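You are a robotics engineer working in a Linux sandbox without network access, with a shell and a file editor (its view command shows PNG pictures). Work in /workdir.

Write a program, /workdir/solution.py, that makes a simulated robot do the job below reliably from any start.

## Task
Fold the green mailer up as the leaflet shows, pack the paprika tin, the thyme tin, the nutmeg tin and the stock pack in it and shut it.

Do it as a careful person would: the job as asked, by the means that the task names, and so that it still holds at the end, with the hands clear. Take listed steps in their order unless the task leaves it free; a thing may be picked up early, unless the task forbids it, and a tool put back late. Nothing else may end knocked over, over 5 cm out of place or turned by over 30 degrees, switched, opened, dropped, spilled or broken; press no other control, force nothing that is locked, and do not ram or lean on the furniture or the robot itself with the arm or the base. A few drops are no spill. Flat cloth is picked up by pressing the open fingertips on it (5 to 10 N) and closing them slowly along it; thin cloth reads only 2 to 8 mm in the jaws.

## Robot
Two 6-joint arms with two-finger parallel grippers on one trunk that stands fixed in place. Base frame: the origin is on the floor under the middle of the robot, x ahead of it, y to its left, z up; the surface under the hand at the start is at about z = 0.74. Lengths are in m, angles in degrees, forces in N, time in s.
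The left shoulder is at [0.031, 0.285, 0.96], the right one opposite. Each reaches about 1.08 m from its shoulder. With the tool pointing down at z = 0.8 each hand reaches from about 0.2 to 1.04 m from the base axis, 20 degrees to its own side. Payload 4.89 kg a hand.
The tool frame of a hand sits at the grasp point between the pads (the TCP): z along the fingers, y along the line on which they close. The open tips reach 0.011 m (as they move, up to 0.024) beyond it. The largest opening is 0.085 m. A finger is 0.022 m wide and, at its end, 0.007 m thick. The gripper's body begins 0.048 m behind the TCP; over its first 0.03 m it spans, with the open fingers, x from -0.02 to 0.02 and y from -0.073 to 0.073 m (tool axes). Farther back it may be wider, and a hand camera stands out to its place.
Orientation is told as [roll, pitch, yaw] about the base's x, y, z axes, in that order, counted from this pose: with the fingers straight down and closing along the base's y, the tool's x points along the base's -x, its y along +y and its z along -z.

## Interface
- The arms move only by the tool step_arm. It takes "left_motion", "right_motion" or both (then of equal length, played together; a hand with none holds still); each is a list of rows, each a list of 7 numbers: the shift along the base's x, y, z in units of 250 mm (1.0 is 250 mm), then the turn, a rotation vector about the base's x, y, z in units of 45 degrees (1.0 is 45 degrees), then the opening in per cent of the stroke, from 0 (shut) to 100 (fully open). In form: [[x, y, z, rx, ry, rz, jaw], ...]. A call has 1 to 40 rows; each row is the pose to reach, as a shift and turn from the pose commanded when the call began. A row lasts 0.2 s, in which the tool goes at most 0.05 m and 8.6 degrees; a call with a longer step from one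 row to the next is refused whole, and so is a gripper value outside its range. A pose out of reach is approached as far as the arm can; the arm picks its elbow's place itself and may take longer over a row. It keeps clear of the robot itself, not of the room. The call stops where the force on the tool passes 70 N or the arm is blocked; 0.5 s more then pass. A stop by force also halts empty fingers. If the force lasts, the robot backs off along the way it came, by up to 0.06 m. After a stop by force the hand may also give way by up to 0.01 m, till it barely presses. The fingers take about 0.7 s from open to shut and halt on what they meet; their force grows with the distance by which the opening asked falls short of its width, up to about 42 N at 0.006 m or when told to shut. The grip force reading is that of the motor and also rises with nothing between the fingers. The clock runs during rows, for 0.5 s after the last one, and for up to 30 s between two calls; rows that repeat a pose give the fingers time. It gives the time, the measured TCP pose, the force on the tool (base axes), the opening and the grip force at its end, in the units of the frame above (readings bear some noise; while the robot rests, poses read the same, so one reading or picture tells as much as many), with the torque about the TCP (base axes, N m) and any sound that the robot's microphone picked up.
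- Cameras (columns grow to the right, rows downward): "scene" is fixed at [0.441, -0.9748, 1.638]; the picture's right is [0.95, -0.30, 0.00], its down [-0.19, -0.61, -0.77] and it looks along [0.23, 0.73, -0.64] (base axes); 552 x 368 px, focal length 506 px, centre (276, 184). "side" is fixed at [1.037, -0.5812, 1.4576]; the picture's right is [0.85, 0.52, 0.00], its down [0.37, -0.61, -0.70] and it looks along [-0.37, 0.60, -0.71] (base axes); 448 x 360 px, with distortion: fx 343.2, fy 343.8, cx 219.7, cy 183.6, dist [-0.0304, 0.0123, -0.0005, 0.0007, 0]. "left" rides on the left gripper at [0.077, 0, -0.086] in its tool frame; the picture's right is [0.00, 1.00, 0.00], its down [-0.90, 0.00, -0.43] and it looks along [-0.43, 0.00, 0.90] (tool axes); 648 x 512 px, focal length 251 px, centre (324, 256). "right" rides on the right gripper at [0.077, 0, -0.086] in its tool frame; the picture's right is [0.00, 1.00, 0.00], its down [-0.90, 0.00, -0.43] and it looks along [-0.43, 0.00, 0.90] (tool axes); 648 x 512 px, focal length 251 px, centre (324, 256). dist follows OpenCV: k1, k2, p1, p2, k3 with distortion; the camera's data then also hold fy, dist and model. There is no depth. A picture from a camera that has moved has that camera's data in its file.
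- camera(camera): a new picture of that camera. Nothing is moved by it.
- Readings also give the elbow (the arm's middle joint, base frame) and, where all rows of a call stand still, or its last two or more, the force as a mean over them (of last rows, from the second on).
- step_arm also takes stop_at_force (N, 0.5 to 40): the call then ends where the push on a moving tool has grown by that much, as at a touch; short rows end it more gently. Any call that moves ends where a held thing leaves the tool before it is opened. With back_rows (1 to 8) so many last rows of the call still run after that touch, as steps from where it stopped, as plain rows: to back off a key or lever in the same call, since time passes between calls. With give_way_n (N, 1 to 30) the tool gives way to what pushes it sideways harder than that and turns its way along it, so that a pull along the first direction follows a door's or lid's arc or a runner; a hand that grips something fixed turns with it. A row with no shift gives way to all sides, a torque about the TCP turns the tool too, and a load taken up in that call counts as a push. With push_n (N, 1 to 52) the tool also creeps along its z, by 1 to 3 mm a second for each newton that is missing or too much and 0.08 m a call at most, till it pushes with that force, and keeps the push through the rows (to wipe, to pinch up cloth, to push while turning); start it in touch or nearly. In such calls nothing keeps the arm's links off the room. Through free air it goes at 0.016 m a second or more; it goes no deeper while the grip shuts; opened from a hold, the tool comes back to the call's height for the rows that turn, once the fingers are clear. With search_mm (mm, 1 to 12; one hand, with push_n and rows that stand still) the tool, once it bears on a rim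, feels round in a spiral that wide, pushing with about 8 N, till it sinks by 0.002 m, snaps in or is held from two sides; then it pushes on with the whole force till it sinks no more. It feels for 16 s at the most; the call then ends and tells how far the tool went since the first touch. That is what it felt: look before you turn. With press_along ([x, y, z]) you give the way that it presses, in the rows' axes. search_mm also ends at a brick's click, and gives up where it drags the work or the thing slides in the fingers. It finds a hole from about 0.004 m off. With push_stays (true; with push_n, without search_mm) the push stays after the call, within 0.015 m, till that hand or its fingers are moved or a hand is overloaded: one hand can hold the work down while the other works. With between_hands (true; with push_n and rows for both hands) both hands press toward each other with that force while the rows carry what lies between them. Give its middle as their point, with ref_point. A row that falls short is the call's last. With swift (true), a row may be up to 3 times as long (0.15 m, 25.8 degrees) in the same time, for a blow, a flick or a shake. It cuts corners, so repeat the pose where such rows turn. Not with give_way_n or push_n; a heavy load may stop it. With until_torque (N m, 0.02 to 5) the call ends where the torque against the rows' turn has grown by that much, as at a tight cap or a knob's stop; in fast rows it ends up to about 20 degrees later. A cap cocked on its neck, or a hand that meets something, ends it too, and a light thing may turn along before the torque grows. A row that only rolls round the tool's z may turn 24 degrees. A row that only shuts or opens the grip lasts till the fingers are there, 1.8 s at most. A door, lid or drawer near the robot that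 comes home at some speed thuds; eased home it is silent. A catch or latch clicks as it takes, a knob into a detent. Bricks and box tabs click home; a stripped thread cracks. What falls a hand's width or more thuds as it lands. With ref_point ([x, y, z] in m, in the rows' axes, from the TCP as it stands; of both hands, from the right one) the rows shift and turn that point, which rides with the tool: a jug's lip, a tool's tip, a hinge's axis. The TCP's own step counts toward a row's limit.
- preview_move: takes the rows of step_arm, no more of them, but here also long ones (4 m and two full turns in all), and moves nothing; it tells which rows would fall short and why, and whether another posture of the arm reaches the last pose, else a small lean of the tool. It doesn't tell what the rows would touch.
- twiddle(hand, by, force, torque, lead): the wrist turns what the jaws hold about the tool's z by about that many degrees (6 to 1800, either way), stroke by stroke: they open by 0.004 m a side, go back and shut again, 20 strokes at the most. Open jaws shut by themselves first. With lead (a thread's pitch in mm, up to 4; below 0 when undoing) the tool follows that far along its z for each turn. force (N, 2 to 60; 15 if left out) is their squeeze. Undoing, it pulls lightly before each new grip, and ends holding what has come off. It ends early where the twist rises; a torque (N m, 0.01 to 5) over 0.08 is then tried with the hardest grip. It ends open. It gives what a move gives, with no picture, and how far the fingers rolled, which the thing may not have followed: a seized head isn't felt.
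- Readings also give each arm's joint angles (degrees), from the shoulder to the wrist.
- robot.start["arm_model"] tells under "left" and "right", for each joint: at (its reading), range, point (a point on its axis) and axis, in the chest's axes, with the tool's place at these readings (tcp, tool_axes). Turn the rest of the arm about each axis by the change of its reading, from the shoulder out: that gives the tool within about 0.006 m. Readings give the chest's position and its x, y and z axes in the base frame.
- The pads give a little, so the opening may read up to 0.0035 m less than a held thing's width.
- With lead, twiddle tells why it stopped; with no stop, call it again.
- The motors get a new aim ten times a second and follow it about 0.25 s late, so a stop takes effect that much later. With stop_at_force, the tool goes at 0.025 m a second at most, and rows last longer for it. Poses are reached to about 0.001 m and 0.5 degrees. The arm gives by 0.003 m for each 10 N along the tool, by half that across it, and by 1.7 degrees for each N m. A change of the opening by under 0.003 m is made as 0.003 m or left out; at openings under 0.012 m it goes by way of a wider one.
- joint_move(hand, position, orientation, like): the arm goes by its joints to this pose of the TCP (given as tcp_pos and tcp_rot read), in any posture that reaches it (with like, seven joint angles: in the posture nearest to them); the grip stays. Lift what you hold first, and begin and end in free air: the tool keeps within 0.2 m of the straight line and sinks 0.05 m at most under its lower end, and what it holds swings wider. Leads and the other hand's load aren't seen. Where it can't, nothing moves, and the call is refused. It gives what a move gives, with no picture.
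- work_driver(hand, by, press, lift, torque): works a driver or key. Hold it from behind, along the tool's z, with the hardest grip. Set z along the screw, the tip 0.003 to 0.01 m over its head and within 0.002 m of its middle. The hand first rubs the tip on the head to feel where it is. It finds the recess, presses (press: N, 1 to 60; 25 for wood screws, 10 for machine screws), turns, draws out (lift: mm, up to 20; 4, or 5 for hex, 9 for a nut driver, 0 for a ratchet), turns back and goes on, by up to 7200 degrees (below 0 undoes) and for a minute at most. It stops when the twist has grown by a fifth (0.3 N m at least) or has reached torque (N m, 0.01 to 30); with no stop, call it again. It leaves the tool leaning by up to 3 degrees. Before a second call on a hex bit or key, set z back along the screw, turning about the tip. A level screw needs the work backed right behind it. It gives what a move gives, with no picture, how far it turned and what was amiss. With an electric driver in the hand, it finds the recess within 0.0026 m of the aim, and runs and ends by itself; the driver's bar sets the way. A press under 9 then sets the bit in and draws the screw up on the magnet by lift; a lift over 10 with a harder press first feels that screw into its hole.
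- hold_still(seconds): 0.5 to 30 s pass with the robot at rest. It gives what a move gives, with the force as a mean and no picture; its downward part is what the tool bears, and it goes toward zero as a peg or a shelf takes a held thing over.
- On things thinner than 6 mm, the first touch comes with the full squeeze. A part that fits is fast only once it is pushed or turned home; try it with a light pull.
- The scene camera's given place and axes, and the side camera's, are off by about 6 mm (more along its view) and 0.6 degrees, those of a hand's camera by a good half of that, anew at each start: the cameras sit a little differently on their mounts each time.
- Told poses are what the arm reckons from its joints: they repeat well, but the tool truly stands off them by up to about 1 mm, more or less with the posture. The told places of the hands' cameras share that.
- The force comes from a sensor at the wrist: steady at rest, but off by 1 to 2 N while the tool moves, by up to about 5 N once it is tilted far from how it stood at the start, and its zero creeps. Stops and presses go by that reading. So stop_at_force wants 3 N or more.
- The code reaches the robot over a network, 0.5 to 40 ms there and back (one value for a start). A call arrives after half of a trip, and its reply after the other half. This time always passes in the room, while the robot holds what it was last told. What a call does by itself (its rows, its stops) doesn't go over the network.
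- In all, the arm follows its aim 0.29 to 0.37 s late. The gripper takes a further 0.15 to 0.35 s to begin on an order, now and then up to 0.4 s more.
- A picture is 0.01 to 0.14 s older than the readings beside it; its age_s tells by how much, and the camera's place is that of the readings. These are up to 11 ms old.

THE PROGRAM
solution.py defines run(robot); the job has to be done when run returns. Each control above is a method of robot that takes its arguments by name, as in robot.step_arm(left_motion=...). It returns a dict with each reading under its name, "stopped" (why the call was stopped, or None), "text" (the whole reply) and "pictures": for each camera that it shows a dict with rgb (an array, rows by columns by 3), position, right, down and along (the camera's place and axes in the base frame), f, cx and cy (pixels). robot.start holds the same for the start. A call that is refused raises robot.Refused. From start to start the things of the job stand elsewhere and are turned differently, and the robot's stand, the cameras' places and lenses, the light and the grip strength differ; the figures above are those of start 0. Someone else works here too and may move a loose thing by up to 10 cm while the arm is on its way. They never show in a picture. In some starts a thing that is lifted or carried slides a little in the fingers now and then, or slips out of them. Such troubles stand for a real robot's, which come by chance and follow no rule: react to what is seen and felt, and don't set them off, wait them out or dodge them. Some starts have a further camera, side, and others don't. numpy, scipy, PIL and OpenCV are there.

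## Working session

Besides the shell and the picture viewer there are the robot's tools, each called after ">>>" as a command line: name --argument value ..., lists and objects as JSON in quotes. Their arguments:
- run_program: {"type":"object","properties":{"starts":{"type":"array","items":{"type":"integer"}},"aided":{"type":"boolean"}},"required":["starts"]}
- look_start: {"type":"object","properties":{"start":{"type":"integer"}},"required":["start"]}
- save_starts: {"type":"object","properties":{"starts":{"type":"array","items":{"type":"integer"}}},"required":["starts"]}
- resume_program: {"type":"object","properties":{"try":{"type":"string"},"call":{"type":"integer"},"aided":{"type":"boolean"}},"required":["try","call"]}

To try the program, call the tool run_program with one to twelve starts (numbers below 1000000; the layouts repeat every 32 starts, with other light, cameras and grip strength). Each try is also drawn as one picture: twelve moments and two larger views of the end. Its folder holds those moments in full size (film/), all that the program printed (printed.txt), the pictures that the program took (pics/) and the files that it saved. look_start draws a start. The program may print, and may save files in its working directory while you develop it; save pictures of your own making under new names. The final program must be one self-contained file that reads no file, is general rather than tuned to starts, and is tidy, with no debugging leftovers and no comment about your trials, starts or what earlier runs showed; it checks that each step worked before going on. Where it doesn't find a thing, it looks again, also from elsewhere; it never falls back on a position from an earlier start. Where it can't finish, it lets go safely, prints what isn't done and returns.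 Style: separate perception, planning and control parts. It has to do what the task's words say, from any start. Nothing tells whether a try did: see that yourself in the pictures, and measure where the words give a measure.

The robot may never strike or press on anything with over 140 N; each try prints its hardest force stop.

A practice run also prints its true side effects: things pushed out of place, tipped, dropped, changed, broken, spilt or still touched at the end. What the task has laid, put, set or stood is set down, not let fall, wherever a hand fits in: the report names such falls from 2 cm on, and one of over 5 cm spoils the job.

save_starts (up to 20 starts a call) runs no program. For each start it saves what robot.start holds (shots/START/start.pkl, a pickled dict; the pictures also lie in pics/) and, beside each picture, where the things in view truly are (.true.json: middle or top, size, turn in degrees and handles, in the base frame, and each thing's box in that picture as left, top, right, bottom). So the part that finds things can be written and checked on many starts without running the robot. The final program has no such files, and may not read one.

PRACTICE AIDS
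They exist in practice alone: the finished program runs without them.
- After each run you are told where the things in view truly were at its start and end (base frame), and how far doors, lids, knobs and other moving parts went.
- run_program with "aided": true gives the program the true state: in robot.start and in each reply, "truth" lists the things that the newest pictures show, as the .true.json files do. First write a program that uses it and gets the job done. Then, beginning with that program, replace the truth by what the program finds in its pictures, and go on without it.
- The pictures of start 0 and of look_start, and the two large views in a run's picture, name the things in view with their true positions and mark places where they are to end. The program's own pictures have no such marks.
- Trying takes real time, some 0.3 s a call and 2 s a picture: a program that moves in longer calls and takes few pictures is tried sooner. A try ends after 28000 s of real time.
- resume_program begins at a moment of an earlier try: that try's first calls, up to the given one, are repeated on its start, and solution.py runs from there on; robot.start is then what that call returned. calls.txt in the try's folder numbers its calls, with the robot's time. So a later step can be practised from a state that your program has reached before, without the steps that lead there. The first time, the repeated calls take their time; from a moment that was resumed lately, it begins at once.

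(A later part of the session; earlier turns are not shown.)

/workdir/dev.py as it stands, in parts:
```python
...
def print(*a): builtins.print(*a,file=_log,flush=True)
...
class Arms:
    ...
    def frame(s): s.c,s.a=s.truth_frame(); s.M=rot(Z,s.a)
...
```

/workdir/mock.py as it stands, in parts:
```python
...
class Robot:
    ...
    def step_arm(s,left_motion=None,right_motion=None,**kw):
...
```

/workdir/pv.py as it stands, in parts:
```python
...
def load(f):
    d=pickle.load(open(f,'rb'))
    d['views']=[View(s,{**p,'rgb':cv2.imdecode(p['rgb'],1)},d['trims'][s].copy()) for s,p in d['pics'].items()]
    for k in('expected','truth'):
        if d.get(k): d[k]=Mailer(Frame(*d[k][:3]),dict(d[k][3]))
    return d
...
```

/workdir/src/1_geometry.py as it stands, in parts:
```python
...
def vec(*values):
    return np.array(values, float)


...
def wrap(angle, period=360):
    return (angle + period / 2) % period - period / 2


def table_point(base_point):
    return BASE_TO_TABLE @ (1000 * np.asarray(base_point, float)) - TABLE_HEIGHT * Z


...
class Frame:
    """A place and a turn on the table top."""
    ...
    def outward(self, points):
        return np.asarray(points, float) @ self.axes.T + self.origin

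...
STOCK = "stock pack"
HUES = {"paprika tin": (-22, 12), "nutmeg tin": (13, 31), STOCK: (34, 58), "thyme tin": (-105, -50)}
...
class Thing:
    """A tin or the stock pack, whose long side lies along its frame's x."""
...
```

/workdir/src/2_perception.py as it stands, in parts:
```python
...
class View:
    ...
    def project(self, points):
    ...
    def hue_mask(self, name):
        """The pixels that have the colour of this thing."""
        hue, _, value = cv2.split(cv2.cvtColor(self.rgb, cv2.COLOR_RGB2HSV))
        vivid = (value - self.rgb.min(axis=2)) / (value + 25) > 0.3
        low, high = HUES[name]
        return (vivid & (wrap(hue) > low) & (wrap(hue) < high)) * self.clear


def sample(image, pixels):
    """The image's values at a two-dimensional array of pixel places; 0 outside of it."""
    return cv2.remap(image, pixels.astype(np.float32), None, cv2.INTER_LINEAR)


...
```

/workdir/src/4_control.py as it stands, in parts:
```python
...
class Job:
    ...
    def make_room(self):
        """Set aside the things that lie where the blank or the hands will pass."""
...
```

```bash
cd /workdir
for s in 44 54; do echo "#### $s"; sed -n '/=== 7/,$p' runs/045_start$s/log.txt | grep "see #\|LOOK" | tail -14 | cut -c1-130;  sed -n '/=== 9/,$p' runs/045_start$s/log.txt | grep -v holding | sed -n '11,24p' | cut -c1-130; done; echo '#### 43'; sed -n '/=== 1/,$p' runs/045_start43/log.txt | cut -c1-130 | head -44
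```

```text
#### 44
  see #368 thyme 1,606,0 err 1,1,0
  see #372 stock 375,615,-0 err 0,1,-0
  see #381 papri -38,648,0 err 7,-9,0
  see #381 nutme 70,640,0 err -2,13,0
  see #381 thyme None true 0,605
  see #381 stock 33,677,6 err -0,2,1
LOOK #385 ag 0.83 at(14,640,4.9) err(0.3,-0.4,-0.2)
LOOK #398 ag 0.75 at(15,641,5.0) err(0.9,-0.5,-0.2) L=4/0? T=76/60?
LOOK #412 ag 0.70 at(14,640,5.1) err(-0.4,-0.6,-0.1) L=3/-0? RW=93/93
LOOK #426 ag 0.77 at(12,639,6.0) err(0.2,-0.2,-0.1) L=1/-1? LW=96/94
LOOK #452 ag 0.64 at(12,638,5.8) err(-0.8,-0.2,-0.1) L=85/82?
LOOK #459 ag 0.71 at(12,637,5.8) err(-0.6,-0.5,-0.1) L=85/83?
LOOK #466 ag 0.70 at(13,638,5.9) err(-0.5,-0.4,-0.0) L=85/83?
LOOK #473 ag 0.70 at(12,638,5.7) err(-0.6,-0.3,-0.2) L=85/83?
#439 shut_lid t801 l(-1,-24,84)F(1,-4,6)w55 M(-0,0,0.2) L=64
#440 shut_lid t802 l(-1,-26,80)F(-0,-0,5)w54 M(-0,0,0.2) L=70 T=102
#442 shut_lid t804 r(208,-41,150)F(-2,-1,1)w85 M(-0,1,0.2)
#443 shut_lid t806 l(-1,-41,77)F(1,1,-0)w85 M(-0,0,0.2) L=76
#444 shut_lid t807 l(-0,-43,69)F(-1,0,3)w85 M(1,-1,0.2) L=80 T=98
#445 shut_lid t808 l(-1,-43,113)F(0,0,-1)w85 M(1,-1,0.2)
#446 shut_lid t810 l(-0,-45,96)F(-0,-0,-0)w0 M(1,-1,0.2)
#447 shut_lid t812 l(-1,-45,75)F(-0,0,3)w0 M(1,-1,0.2) L=82
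#449 shut_lid t815 l(0,-46,119)F(0,1,-1)w0 M(1,-1,0.2)
LOOK #452 ag 0.64 at(12,638,5.8) err(-0.8,-0.2,-0.1) L=85/82?
#453 shut_lid t824 l(1,-45,96)F(0,-0,-1)w0 M(1,0,0.3)
#454 shut_lid t827 l(0,-44,75)F(0,0,2)w0 M(1,0,0.3) T=95
#456 shut_lid t830 l(-0,-45,119)F(0,1,-1)w0 M(1,0,0.1)
LOOK #459 ag 0.71 at(12,637,5.8) err(-0.6,-0.5,-0.1) L=85/83?
#### 54
  see #319 stock 375,617,1 err -2,2,1
  see #328 papri -37,640,0 err 8,-10,0
  see #328 nutme 71,636,0 err -2,11,0
  see #328 thyme None true 11,602
  see #328 stock 26,676,4 err -2,3,-0
LOOK #332 ag 0.91 at(13,636,6.2) err(-0.9,-0.2,0.3)
LOOK #345 ag 0.79 at(22,661,5.7) err(-0.4,-0.3,0.5) L=7/2? T=47/51?
LOOK #358 ag 0.74 at(22,662,5.5) err(-0.7,-0.1,-0.2) L=4/1? T=68/71? RW=0/-10
LOOK #372 ag 0.77 at(18,666,8.3) err(-1.0,-0.7,0.2) L=6/7? RW=95/94
LOOK #386 ag 0.78 at(18,667,8.5) err(-1.5,-0.1,0.3) L=2/-0? LW=93/93
LOOK #412 ag 0.70 at(18,667,8.5) err(-0.6,-0.5,0.3) L=85/82?
LOOK #419 ag 0.71 at(19,667,8.6) err(-0.5,-0.4,0.3) L=84/82?
LOOK #426 ag 0.75 at(19,668,8.4) err(-0.5,-0.2,0.2) L=85/82?
LOOK #433 ag 0.73 at(19,668,8.4) err(-0.4,-0.4,0.2) L=85/82?
#399 shut_lid t740 l(-0,-23,83)F(-2,-2,6)w54 M(2,0,-0.4) L=64
#400 shut_lid t741 l(-0,-26,79)F(-1,-2,6)w54 M(2,0,-0.4) L=70 T=102
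#402 shut_lid t744 r(204,-51,150)F(-1,-1,0)w85 M(2,2,-0.4)
#403 shut_lid t746 l(-1,-41,76)F(-0,1,0)w85 M(2,1,-0.4) L=74
#404 shut_lid t748 l(-0,-43,69)F(-2,1,3)w85 M(2,1,-0.4) L=81 T=98
#405 shut_lid t748 l(-0,-43,112)F(-0,0,-1)w85 M(2,1,-0.4)
#406 shut_lid t750 l(-0,-45,95)F(-0,0,0)w0 M(2,1,-0.4)
#407 shut_lid t753 l(0,-45,75)F(-1,1,2)w0 M(2,1,-0.4)
#409 shut_lid t756 l(-0,-46,119)F(-1,0,-1)w0 M(1,1,-0.3)
LOOK #412 ag 0.70 at(18,667,8.5) err(-0.6,-0.5,0.3) L=85/82?
#413 shut_lid t764 l(0,-44,94)F(-0,0,-0)w0 M(1,0,-0.4)
#414 shut_lid t767 l(0,-44,75)F(-1,1,3)w0 M(1,0,-0.4)
#416 shut_lid t770 l(0,-46,119)F(-0,0,-1)w0 M(1,0,-0.3)
LOOK #419 ag 0.71 at(19,667,8.6) err(-0.5,-0.4,0.3) L=84/82?
#### 43
=== 1 make room on the table #18 t31 wall 61
  see #21 stock 336,627,42 err -2,1,0
#22 grip t40 r(205,-262,36)F(1,0,1)w85 M(-0,-1,-0.2)
#23 grip t42 r(206,-261,14)F(0,-0,-0)w85 M(-0,-1,-0.2)
#24 grip t44 r(206,-261,7)F(0,0,0)w63 M(-0,-1,-0.2)
#25 deliver t46 r(236,-287,21)F(1,0,0)w63 M(-0,-1,-0.2)
#26 deliver t48 r(236,-287,7)F(-0,0,0)w63 M(-0,-1,-0.2)
#27 deliver t50 r(236,-287,9)F(0,-0,0)w70 M(-0,-1,-0.2)
#28 deliver t51 r(236,-287,64)F(1,-1,-1)w70 M(-0,-1,-0.2)
  see #31 thyme -276,660,0 err -2,1,0
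#32 grip t54 l(-187,209,35)F(0,-0,-0)w72 M(-0,-1,-0.2)
#33 grip t56 l(-187,209,13)F(0,-0,0)w72 M(-0,-1,-0.2)
#34 grip t62 l(-187,209,7)F(0,-0,0)w48 M(-0,-1,-0.2)
#35 grip t64 l(-187,209,93)F(0,-0,-1)w73 M(-0,-1,-0.2)
  see #38 thyme -277,665,0 err -1,6,0
#39 grip t67 l(-184,213,35)F(0,-0,-0)w72 M(-0,-1,-0.2)
#40 grip t69 l(-184,213,13)F(0,-0,0)w72 M(-0,-1,-0.2)
#41 grip t70 l(-184,213,7)F(0,-0,1)w48 M(-0,-1,-0.2)
#42 grip t73 l(-184,213,93)F(1,-0,-1)w72 M(-0,-1,-0.2)
  see #45 thyme -279,664,0 err -2,5,0
#46 grip t76 l(-186,214,35)F(0,0,0)w72 M(-0,-1,-0.2)
#47 grip t78 l(-186,214,13)F(0,0,-0)w72 M(-0,-1,-0.2)
#48 grip t84 l(-186,214,7)F(-0,0,0)w48 M(-0,-1,-0.2)
#49 grip t86 l(-186,214,93)F(0,0,-1)w72 M(-0,-1,-0.2)
  see #52 thyme -280,661,0 err -1,1,0
#53 grip t88 l(-190,213,36)F(1,0,0)w72 M(-0,-1,-0.2)
#54 grip t90 l(-189,213,14)F(0,-0,0)w72 M(-0,-1,-0.2)
#55 grip t96 l(-189,213,8)F(0,0,1)w48 M(-0,-1,-0.2)
#56 grip t98 l(-190,213,93)F(1,-0,-1)w72 M(-0,-1,-0.2)
  see #59 thyme -282,665,0 err -2,5,0
#60 grip t101 l(-187,217,35)F(1,-0,-0)w72 M(-0,-1,-0.2)
#61 grip t103 l(-187,217,13)F(0,-0,0)w72 M(-0,-1,-0.2)
#62 grip t105 l(-187,217,7)F(0,0,0)w48 M(-0,-1,-0.2)
#63 grip t107 l(-187,216,93)F(0,-0,-1)w73 M(-0,-1,-0.2)
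  see #66 thyme -283,665,0 err -1,5,0
#67 grip t110 l(-188,218,36)F(1,-0,0)w72 M(-0,-1,-0.2)
#68 grip t111 l(-188,218,14)F(0,-0,0)w72 M(-0,-1,-0.2)
#69 grip t118 l(-188,218,8)F(0,-1,0)w48 M(-0,-1,-0.2)
#70 grip t120 l(-189,218,93)F(0,-0,-1)w72 M(-0,-1,-0.2)
FAILED the thyme tin cannot be gripped
#71 let_go t121 l(-188,218,135)F(0,-0,-1)w72 r(235,-287,134)F(1,-0,-0)w70 M(-0,-1,-0.2)
END #71 t121 wall 155
```

```bash
cd /workdir && cat > tv.py <<'EOF'
# things offline: tv.py GLOB [draw]
from pv import *
def true_thing(d,n): return Thing(n,Frame(*table_point(d['T'][n]['centre'])[:2],wrap(d['T'][n]['yaw']+90,180) if n==STOCK else 0))
def tile(d,sc=2,r=110,masks=True):
    v=d['views'][0]; t=true_thing(d,d['name']); im=(255*(np.clip(v.rgb,0,255)/255)**.6).astype('u1')[...,::-1].copy()
    c=v.project(vec(np.mean(d['xs']),np.mean(d['ys']),20) if d['foot'] else t.frame.origin).astype(int)
    im=cv2.resize(im,None,fx=sc,fy=sc,interpolation=cv2.INTER_CUBIC)
    for n in (HUES if d['foot'] else [d['name']]):
        m=cv2.resize((v.hue_mask(n)>0).astype('u1'),None,fx=sc,fy=sc,interpolation=cv2.INTER_NEAREST)
        cv2.drawContours(im,cv2.findContours(m,cv2.RETR_LIST,cv2.CHAIN_APPROX_NONE)[0],-1,(255,255,255),1)
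    im=np.pad(im,((400,400),(400,400),(0,0))); c=c*sc+400; w=int(r*1.5) if d['foot'] else r
    return im[c[1]-r*sc:c[1]+r*sc,c[0]-w*sc:c[0]+w*sc]
if __name__=='__main__':
    ims=[tile(load(f)) for g in sys.argv[1:] for f in sorted(glob.glob('runs/'+g+'.pkl'))]
    cv2.imwrite('pics/m.png',np.hstack(ims))
EOF
ls runs/045_start44/thing* | tr '\n' ' ' | sed 's/runs.045_start44.//g'; python3 tv.py 045_start44/things_381 044_start4/things_323; grep -h "see #" runs/04[45]*/log.txt | awk '$4=="None"' | wc -l
cat > solution.py <<'EOF'
def run(robot):
    r=robot.start; print(r['left_width'],r['left_gripper_force'])
    for j in (44,44,42,40,30):
        r=robot.step_arm(left_motion=[[0,0,0,0,0,0,j/.85]]*3); print(j,r['time'],r['left_width'],r['left_gripper_force'],r['stopped'])
    print(r['text'][:700])
EOF
```

```text
thingn_031.pkl thingn_306.pkl thingn_319.pkl thingn_331.pkl thingn_349.pkl thingn_368.pkl thingn_381.pkl thingp_289.pkl thingp_302.pkl thingp_319.pkl thingp_331.pkl thingp_349.pkl thingp_368.pkl thingp_381.pkl things_021.pkl things_372.pkl things_381.pkl thingt_323.pkl thingt_331.pkl thingt_341.pkl thingt_349.pkl thingt_359.pkl thingt_368.pkl thingt_381.pkl 9
```

View /workdir/pics/m.png

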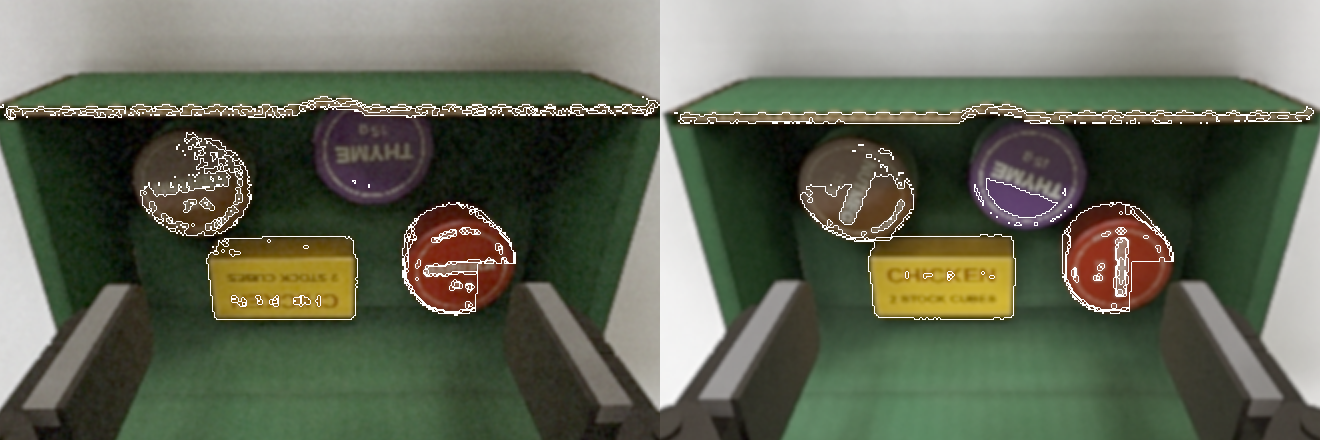

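>>> resume_program --try "045_start43" --call 34

```text
start 43: the program ran to its end; ended at 69 s after 5 calls; force stops 0; side effects: thyme tin is still touched; picture: runs/046_start43/film.png
truly, at the start (base frame, m): green mailer middle [0.653, -0.005, 0.741], turned -43.0 degrees; paprika tin middle [0.566, 0.235, 0.75], turned 12.0 degrees; green mailer inside top [0.656, -0.002, 0.743], turned -43.0 degrees; thyme tin middle [0.659, 0.274, 0.75], turned -149.0 degrees; nutmeg tin middle [0.617, -0.239, 0.75], turned -36.0 degrees; stock pack middle [0.626, -0.338, 0.749], turned -48.0 degrees; green mailer left inner wall middle [0.51, 0.13, 0.741], turned to 0.0 degrees (shut 90.0, open 0.0); green mailer left wall top middle [0.533, 0.108, 0.741], turned to 0.0 degrees (shut 90.0, open 0.0); green mailer left back ear middle [0.621, 0.145, 0.741], turned to 0.0 degrees (shut 90.0, open 0.0); green mailer left outer wall middle [0.557, 0.086, 0.741], turned to -0.0 degrees (shut 90.0, open 0.0); green mailer left lid wing middle [0.691, 0.201, 0.741], turned to 0.0 degrees (shut 90.0, open 0.0); green mailer left front ear middle [0.502, 0.018, 0.741], turned to -0.0 degrees (shut 90.0, open 0.0); green mailer right front ear middle [0.686, -0.154, 0.741], turned to -0.0 degrees (shut 90.0, open 0.0); green mailer back wall middle [0.714, 0.06, 0.741], turned to -0.0 degrees (shut 90.0, open 0.0); green mailer front wall middle [0.593, -0.069, 0.741], turned to 0.0 degrees (shut 90.0, open 0.0); green mailer lid middle [0.773, 0.123, 0.741], turned to -0.0 degrees (shut 90.0, open 0.0)
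truly, at the end (base frame, m): green mailer middle [0.653, -0.005, 0.741], turned -43.0 degrees; paprika tin middle [0.566, 0.235, 0.75], turned 12.0 degrees; green mailer inside top [0.656, -0.002, 0.743], turned -43.0 degrees; thyme tin middle [0.659, 0.276, 0.75], turned -150.0 degrees; nutmeg tin middle [0.617, -0.239, 0.75], turned -36.0 degrees; stock pack middle [0.629, -0.375, 0.749], turned -90.0 degrees; green mailer left lid wing middle [0.691, 0.201, 0.741], turned to 0.0 degrees (shut 90.0, open 0.0); green mailer left back ear middle [0.621, 0.145, 0.741], turned to 0.0 degrees (shut 90.0, open 0.0); green mailer lid middle [0.773, 0.123, 0.741], turned to -0.0 degrees (shut 90.0, open 0.0); green mailer tuck flap middle [0.829, 0.183, 0.741], turned to -0.0 degrees (shut 90.0, open 0.0); green mailer left inner wall middle [0.51, 0.13, 0.741], turned to 0.0 degrees (shut 90.0, open 0.0); green mailer left wall top middle [0.533, 0.108, 0.741], turned to 0.0 degrees (shut 90.0, open 0.0); green mailer left outer wall middle [0.557, 0.086, 0.741], turned to -0.0 degrees (shut 90.0, open 0.0); green mailer back wall middle [0.714, 0.06, 0.741], turned to -0.0 degrees (shut 90.0, open 0.0); green mailer right front ear middle [0.686, -0.154, 0.741], turned to -0.0 degrees (shut 90.0, open 0.0); green mailer right inner wall middle [0.797, -0.139, 0.741], turned to 0.0 degrees (shut 90.0, open 0.0)
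truly, parts that move: green mailer left inner wall turns from 90 (shut) to 0 (open) degrees: 0 at the start, 0 to 0 on the way, 0 at the end; green mailer left wall top turns from 90 (shut) to 0 (open) degrees: 0 at the start, 0 to 0 on the way, 0 at the end; green mailer left back ear turns from 90 (shut) to 0 (open) degrees: 0 at the start, 0 to 0 on the way, 0 at the end; green mailer left outer wall turns from 90 (shut) to 0 (open) degrees: -0 at the start, -0 to -0 on the way, -0 at the end; green mailer left lid wing turns from 90 (shut) to 0 (open) degrees: 0 at the start, 0 to 0 on the way, 0 at the end; green mailer left front ear turns from 90 (shut) to 0 (open) degrees: -0 at the start, -0 to -0 on the way, -0 at the end; green mailer right front ear turns from 90 (shut) to 0 (open) degrees: -0 at the start, -0 to -0 on the way, -0 at the end; green mailer back wall turns from 90 (shut) to 0 (open) degrees: -0 at the start, -0 to -0 on the way, -0 at the end
0.0476 4.9
44 63.4 0.0476 5.0 None
44 64.7 0.0476 5.0 None
42 66.3 0.0476 19.3 None
40 67.6 0.0476 19.5 None
30 68.8 0.0476 20.0 None
time: 68.8
left_tcp_pos: [0.6605, 0.2757, 0.7684]
left_tcp_rot: [-0.1, 0.2, 0.0]
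left_force: [0.1, -0.3, 0.4]
left_mean force: [0.07, -0.26, 0.21]
left_ft_torque: [0.06, 0.01, 0.0]
left_width: 0.0476
left_gripper_force: 20.0
left_joint angles: [0.9, 35.4, 0.0, 103.6, 138.8, 89.9, 0.9]
left_elbow: [0.3059, 0.4089, 1.3059]
right_tcp_pos: [0.6306, -0.3747, 0.8199]
right_tcp_rot: [-0.1, -0.1, -0.2]
right_force: [0.2, -0.1, -0.2]
right_mean force: [0.32, -0.11, -0.26]
right_ft_torque: [0.01, 0.05, 0.01]
right_width: 0.0705
right_gripper_force: 0.1
right_joint angles: [-9.0, 25.5, 0.0, 110.4, 136.1, 90.0, -8.8]
right_elbow: [0.2419, -0.4422, 1.343]
left joints allow a turn about the tool's z of: [
```

```bash
cd /workdir && cat > t2.py <<'EOF'
from tv import *
np.set_printoptions(precision=2,suppress=True,linewidth=200)
for run in sorted(glob.glob('runs/04[45]*')):
    fs=sorted(glob.glob(run+'/things_*.pkl')); d=load(fs[-1])
    if not d['foot']: continue
    v=d['views'][0]; s=run[5:]+' '; raw=cv2.imdecode(list(d['pics'].values())[0]['rgb'],1).astype('f4'); g=(v.rgb.mean((0,1))/raw.mean((0,1)))
    for n in HUES:
        t=true_thing(d,n); P=t.frame.outward([(r*np.cos(a),r*np.sin(a)*(.6 if n==STOCK else 1),23) for r in (12,17,21) for a in np.arange(0,6.28,.2)])
        px=sample(v.rgb,v.project(P)[None])[0]; h,_,val=cv2.cvtColor(px[None],cv2.COLOR_RGB2HSV)[0].T; sat=(val-px.min(1))/val
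        s+=' %s h%.0f..%.0f v%.0f s%.2f'%(n[:3],*np.percentile(wrap(h),[15,85]),np.percentile(val,20),np.percentile(sat,20))
    print(s,g)
EOF
python3 t2.py
```

```text
044_start1  pap h6..9 v63 s0.88 nut h27..32 v18 s0.58 sto h34..44 v98 s0.84 thy h-70..-14 v17 s0.34 [0.99 0.97 1.04]
044_start4  pap h7..11 v80 s0.79 nut h26..32 v40 s0.44 sto h41..46 v139 s0.87 thy h-80..-17 v29 s0.26 [1.01 1.   0.99]
045_start32  pap h7..11 v77 s0.82 nut h25..31 v30 s0.59 sto h37..44 v112 s0.86 thy h-71..-22 v23 s0.30 [0.98 0.98 1.05]
045_start44  pap h6..11 v59 s0.82 nut h25..33 v28 s0.47 sto h38..44 v103 s0.89 thy h-54..28 v21 s0.32 [0.98 0.98 1.04]
045_start48  pap h7..11 v89 s0.76 nut h26..34 v29 s0.53 sto h41..45 v121 s0.90 thy h-68..27 v23 s0.27 [0.98 0.98 1.04]
045_start52  pap h7..11 v69 s0.76 nut h26..34 v20 s0.49 sto h42..45 v127 s0.88 thy h-75..-1 v19 s0.28 [1.   0.99 1.01]
045_start54  pap h7..13 v70 s0.77 nut h26..33 v32 s0.54 sto h41..45 v123 s0.90 thy h-51..12 v25 s0.29 [0.97 0.97 1.06]
```

```bash
cd /workdir && cat > t2.py <<'EOF'
from tv import *
np.set_printoptions(precision=0,suppress=True,linewidth=200)
ims=[]
for run in sorted(glob.glob('runs/04[45]*')):
    fs=sorted(glob.glob(run+'/things_*.pkl')); d=load(fs[-1])
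    if not d['foot']: continue
    v=d['views'][0]; s=run[5:]+' '
    for n in HUES:
        t=true_thing(d,n); P=t.frame.outward([(r*np.cos(a),r*np.sin(a)*(.6 if n==STOCK else 1),23) for r in (6,12,17,22) for a in np.arange(0,6.28,.2)])
        px=sample(v.rgb,v.project(P)[None])[0]; s+=' %s %s'%(n[:3],np.median(px,0))
    c=vec(np.mean(d['xs']),np.mean(d['ys']),3); px=sample(v.rgb,v.project(c+[(x,y,0) for x in(-80,-75,75,80) for y in(-25,45)])[None])[0]
    print(s,'floor',px.min(0),px.max(0))
    c=v.project(c+17*Z).astype(int); ims.append(cv2.resize(np.clip(v.rgb*3,0,255).astype('u1')[c[1]-70:c[1]+70,c[0]-120:c[0]+120,::-1],None,fx=1.5,fy=1.5))
ims=ims[:6]; cv2.imwrite('pics/m.png',np.vstack([np.hstack(ims[:3]),np.hstack(ims[3:])]))
EOF
python3 t2.py
```

```text
044_start1  pap [76. 13.  5.] nut [27. 16.  8.] sto [124.  92.  13.] thy [25. 15. 24.] floor [1. 2. 0.] [73. 13.  6.]
044_start4  pap [90. 19.  9.] nut [46. 31. 21.] sto [160. 124.  18.] thy [42. 26. 46.] floor [1. 2. 1.] [75. 28. 16.]
045_start32  pap [91. 18.  7.] nut [41. 25. 14.] sto [140. 106.  15.] thy [40. 22. 40.] floor [4. 7. 2.] [111.  70.  56.]
045_start44  pap [71. 13.  5.] nut [35. 24. 15.] sto [123.  90.  11.] thy [25. 16. 21.] floor [1. 3. 0.] [58. 19. 11.]
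045_start48  pap [102.  27.  14.] nut [45. 27. 15.] sto [142. 107.  13.] thy [36. 23. 29.] floor [3. 4. 1.] [103.  37.  22.]
045_start52  pap [85. 19.  9.] nut [35. 23. 11.] sto [151. 116.  15.] thy [28. 18. 24.] floor [2. 3. 1.] [99. 73. 58.]
045_start54  pap [76. 17.  7.] nut [44. 26. 15.] sto [139. 105.  11.] thy [31. 20. 25.] floor [3. 5. 2.] [68. 23. 13.]
```

View /workdir/pics/m.png

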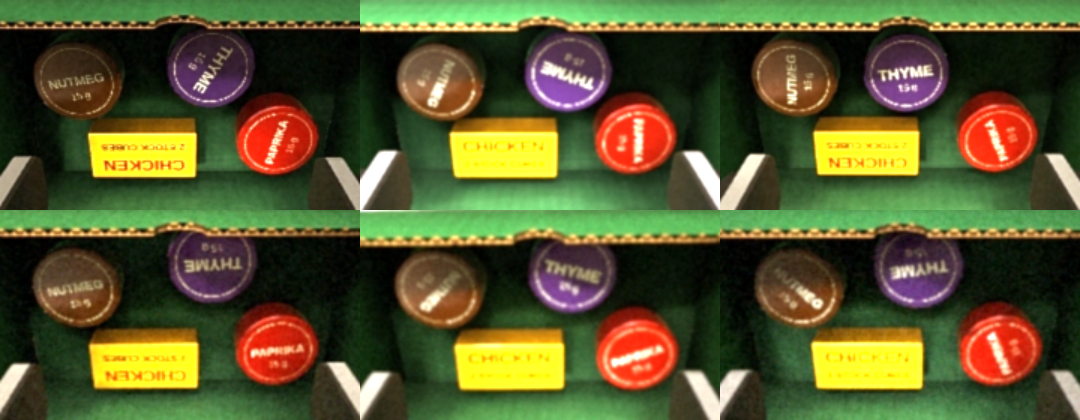

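```bash
cd /workdir && grep -c '!!' runs/045*/log.txt | tr '\n' ' '; grep -h '!!\|looked again\|inspect failed\|preview' runs/04[45]*/log.txt | cut -c1-150; for s in 54 32; do echo "## $s"; sed -n '/=== 8/,$p' runs/045_start$s/log.txt | head -11 | cut -c1-130; done; echo; sed -n '/#331 thyme/,/#349 papri/p' runs/045_start44/log.txt | cut -c1-120; grep -h "see #" runs/04[45]*/log.txt | awk '{split($6,e,","); if ($4!="None" && (e[1]^2+e[2]^2>64 || e[3]^2>64)) print $3,$4,$6}' | awk '{split($2,p,","); if (p[1]^2>100^2) print}' | tr '\n' ';'
```

```text
runs/045_start32/log.txt:0 runs/045_start43/log.txt:0 runs/045_start44/log.txt:2 runs/045_start48/log.txt:0 runs/045_start52/log.txt:0 runs/045_start54/log.txt:0    !! Dropped('a thing slipped out of the fingers')
   !! Dropped('a thing slipped out of the fingers')
## 54
=== 8 fold the lid's tuck and wings #332 t590 wall 880
#333 holding t592 l(-99,-25,73)F(-0,0,-1)w0 M(1,0,-0.1)
#334 holding t594 l(-100,-25,63)F(-1,-0,-1)w0 M(1,0,-0.1)
#336 fold_tuck t599 r(57,60,204)F(0,-1,1)w50 M(11,1,0.9)
#337 fold_tuck t601 r(58,60,204)F(2,-1,1)w3 M(11,0,-0.1)
#338 fold_tuck t606 r(58,30,167)F(-1,-1,3)w3 M(11,36,0.2) tilt2 L=13 T=88
#340 fold_tuck t613 r(59,33,188)F(0,-0,2)w3 M(11,27,0.1) tilt1 L=9 T=51
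#341 fold_tuck t616 r(171,33,187)F(-0,-1,1)w30 M(12,24,-0.8)
LOOK #345 ag 0.79 at(22,661,5.7) err(-0.4,-0.3,0.5) L=7/2? T=47/51?
#346 holding t622 l(-99,-25,73)F(-1,0,-1)w0 M(0,0,-0.4) L=2
#347 holding t624 l(-99,-25,63)F(-1,0,-1)w0 M(0,0,-0.4)
## 32
=== 8 fold the lid's tuck and wings #371 t639 wall 989
#372 holding t642 l(-99,-25,74)F(2,1,2)w0 M(2,0,-0.1)
#373 holding t644 l(-99,-25,62)F(1,1,2)w0 M(3,0,0.0)
#375 fold_tuck t649 r(58,61,204)F(5,-1,0)w50 M(11,0,0.7)
#376 fold_tuck t651 r(59,60,204)F(3,1,7)w3 M(11,1,0.2)
#377 fold_tuck t656 r(58,32,167)F(7,-1,1)w3 M(10,38,0.2) tilt2 L=13 T=88
#379 fold_tuck t663 r(59,34,188)F(6,0,1)w3 M(10,33,-0.1) tilt2 T=48
#380 fold_tuck t665 r(171,33,188)F(4,-1,0)w30 M(13,27,-2.2)
LOOK #384 ag 0.82 at(22,669,3.2) err(-0.9,-0.2,0.2) L=6/2? T=48/48?
#385 holding t672 l(-99,-25,73)F(0,1,2)w0 M(1,0,-0.1) L=2
#386 holding t674 l(-99,-25,64)F(1,1,2)w0 M(1,0,-0.1)

  see #331 thyme None true -421,560
#332 pack t603 l(-220,-1,151)F(1,0,-1)w85 M(-1,0,0.3)
  see #335 thyme -416,564,0 err 5,4,0
LOOK #338 ag 0.82 at(15,640,4.9) err(0.5,-0.4,-0.3)
  see #341 thyme -416,560,0 err 5,0,0
#342 grip t615 l(-436,-48,35)F(-0,0,-0)w72 M(-1,0,0.1)
#343 grip t616 l(-436,-44,13)F(0,1,-0)w72 M(-1,0,0.1)
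#344 grip t619 l(-436,-43,8)F(0,-0,0)w48 M(-1,0,0.1)
   stopped #345 stopped in row 10 (left hand): the held thing left the tool; the commanded pose is now the measured one
   !! Dropped('a thing slipped out of the fingers')
#345 deliver t621 l(-211,-29,56)F(0,0,-1)w43 M(-1,0,0.3)
#346 deliver t623 l(-211,-29,58)F(0,-0,-1)w54 M(-1,0,0.3)
#347 deliver t624 l(-210,-29,68)F(-0,-0,-1)w54 M(-1,0,0.3)
  see #349 papri -37,648,0 err 8,-9,0
stock 214,606,-31 22,5,84;nutme 244,610,0 -12,4,0;nutme 377,569,0 2,-33,0;thyme -469,564,0 0,9,0;thyme -252,592,0 -1,8,0;papri -144,906,0 18,-9,0;nutme 276,900,0 2,8,0;stock 368,654,0 -6,0,-22;stock 424,658,2 47,-2,2;stock 424,658,1 47,-2,1;nutme 160,508,0 -3,-12,0;thyme -485,611,0 15,13,0;thyme -496,606,0 4,8,0;
```

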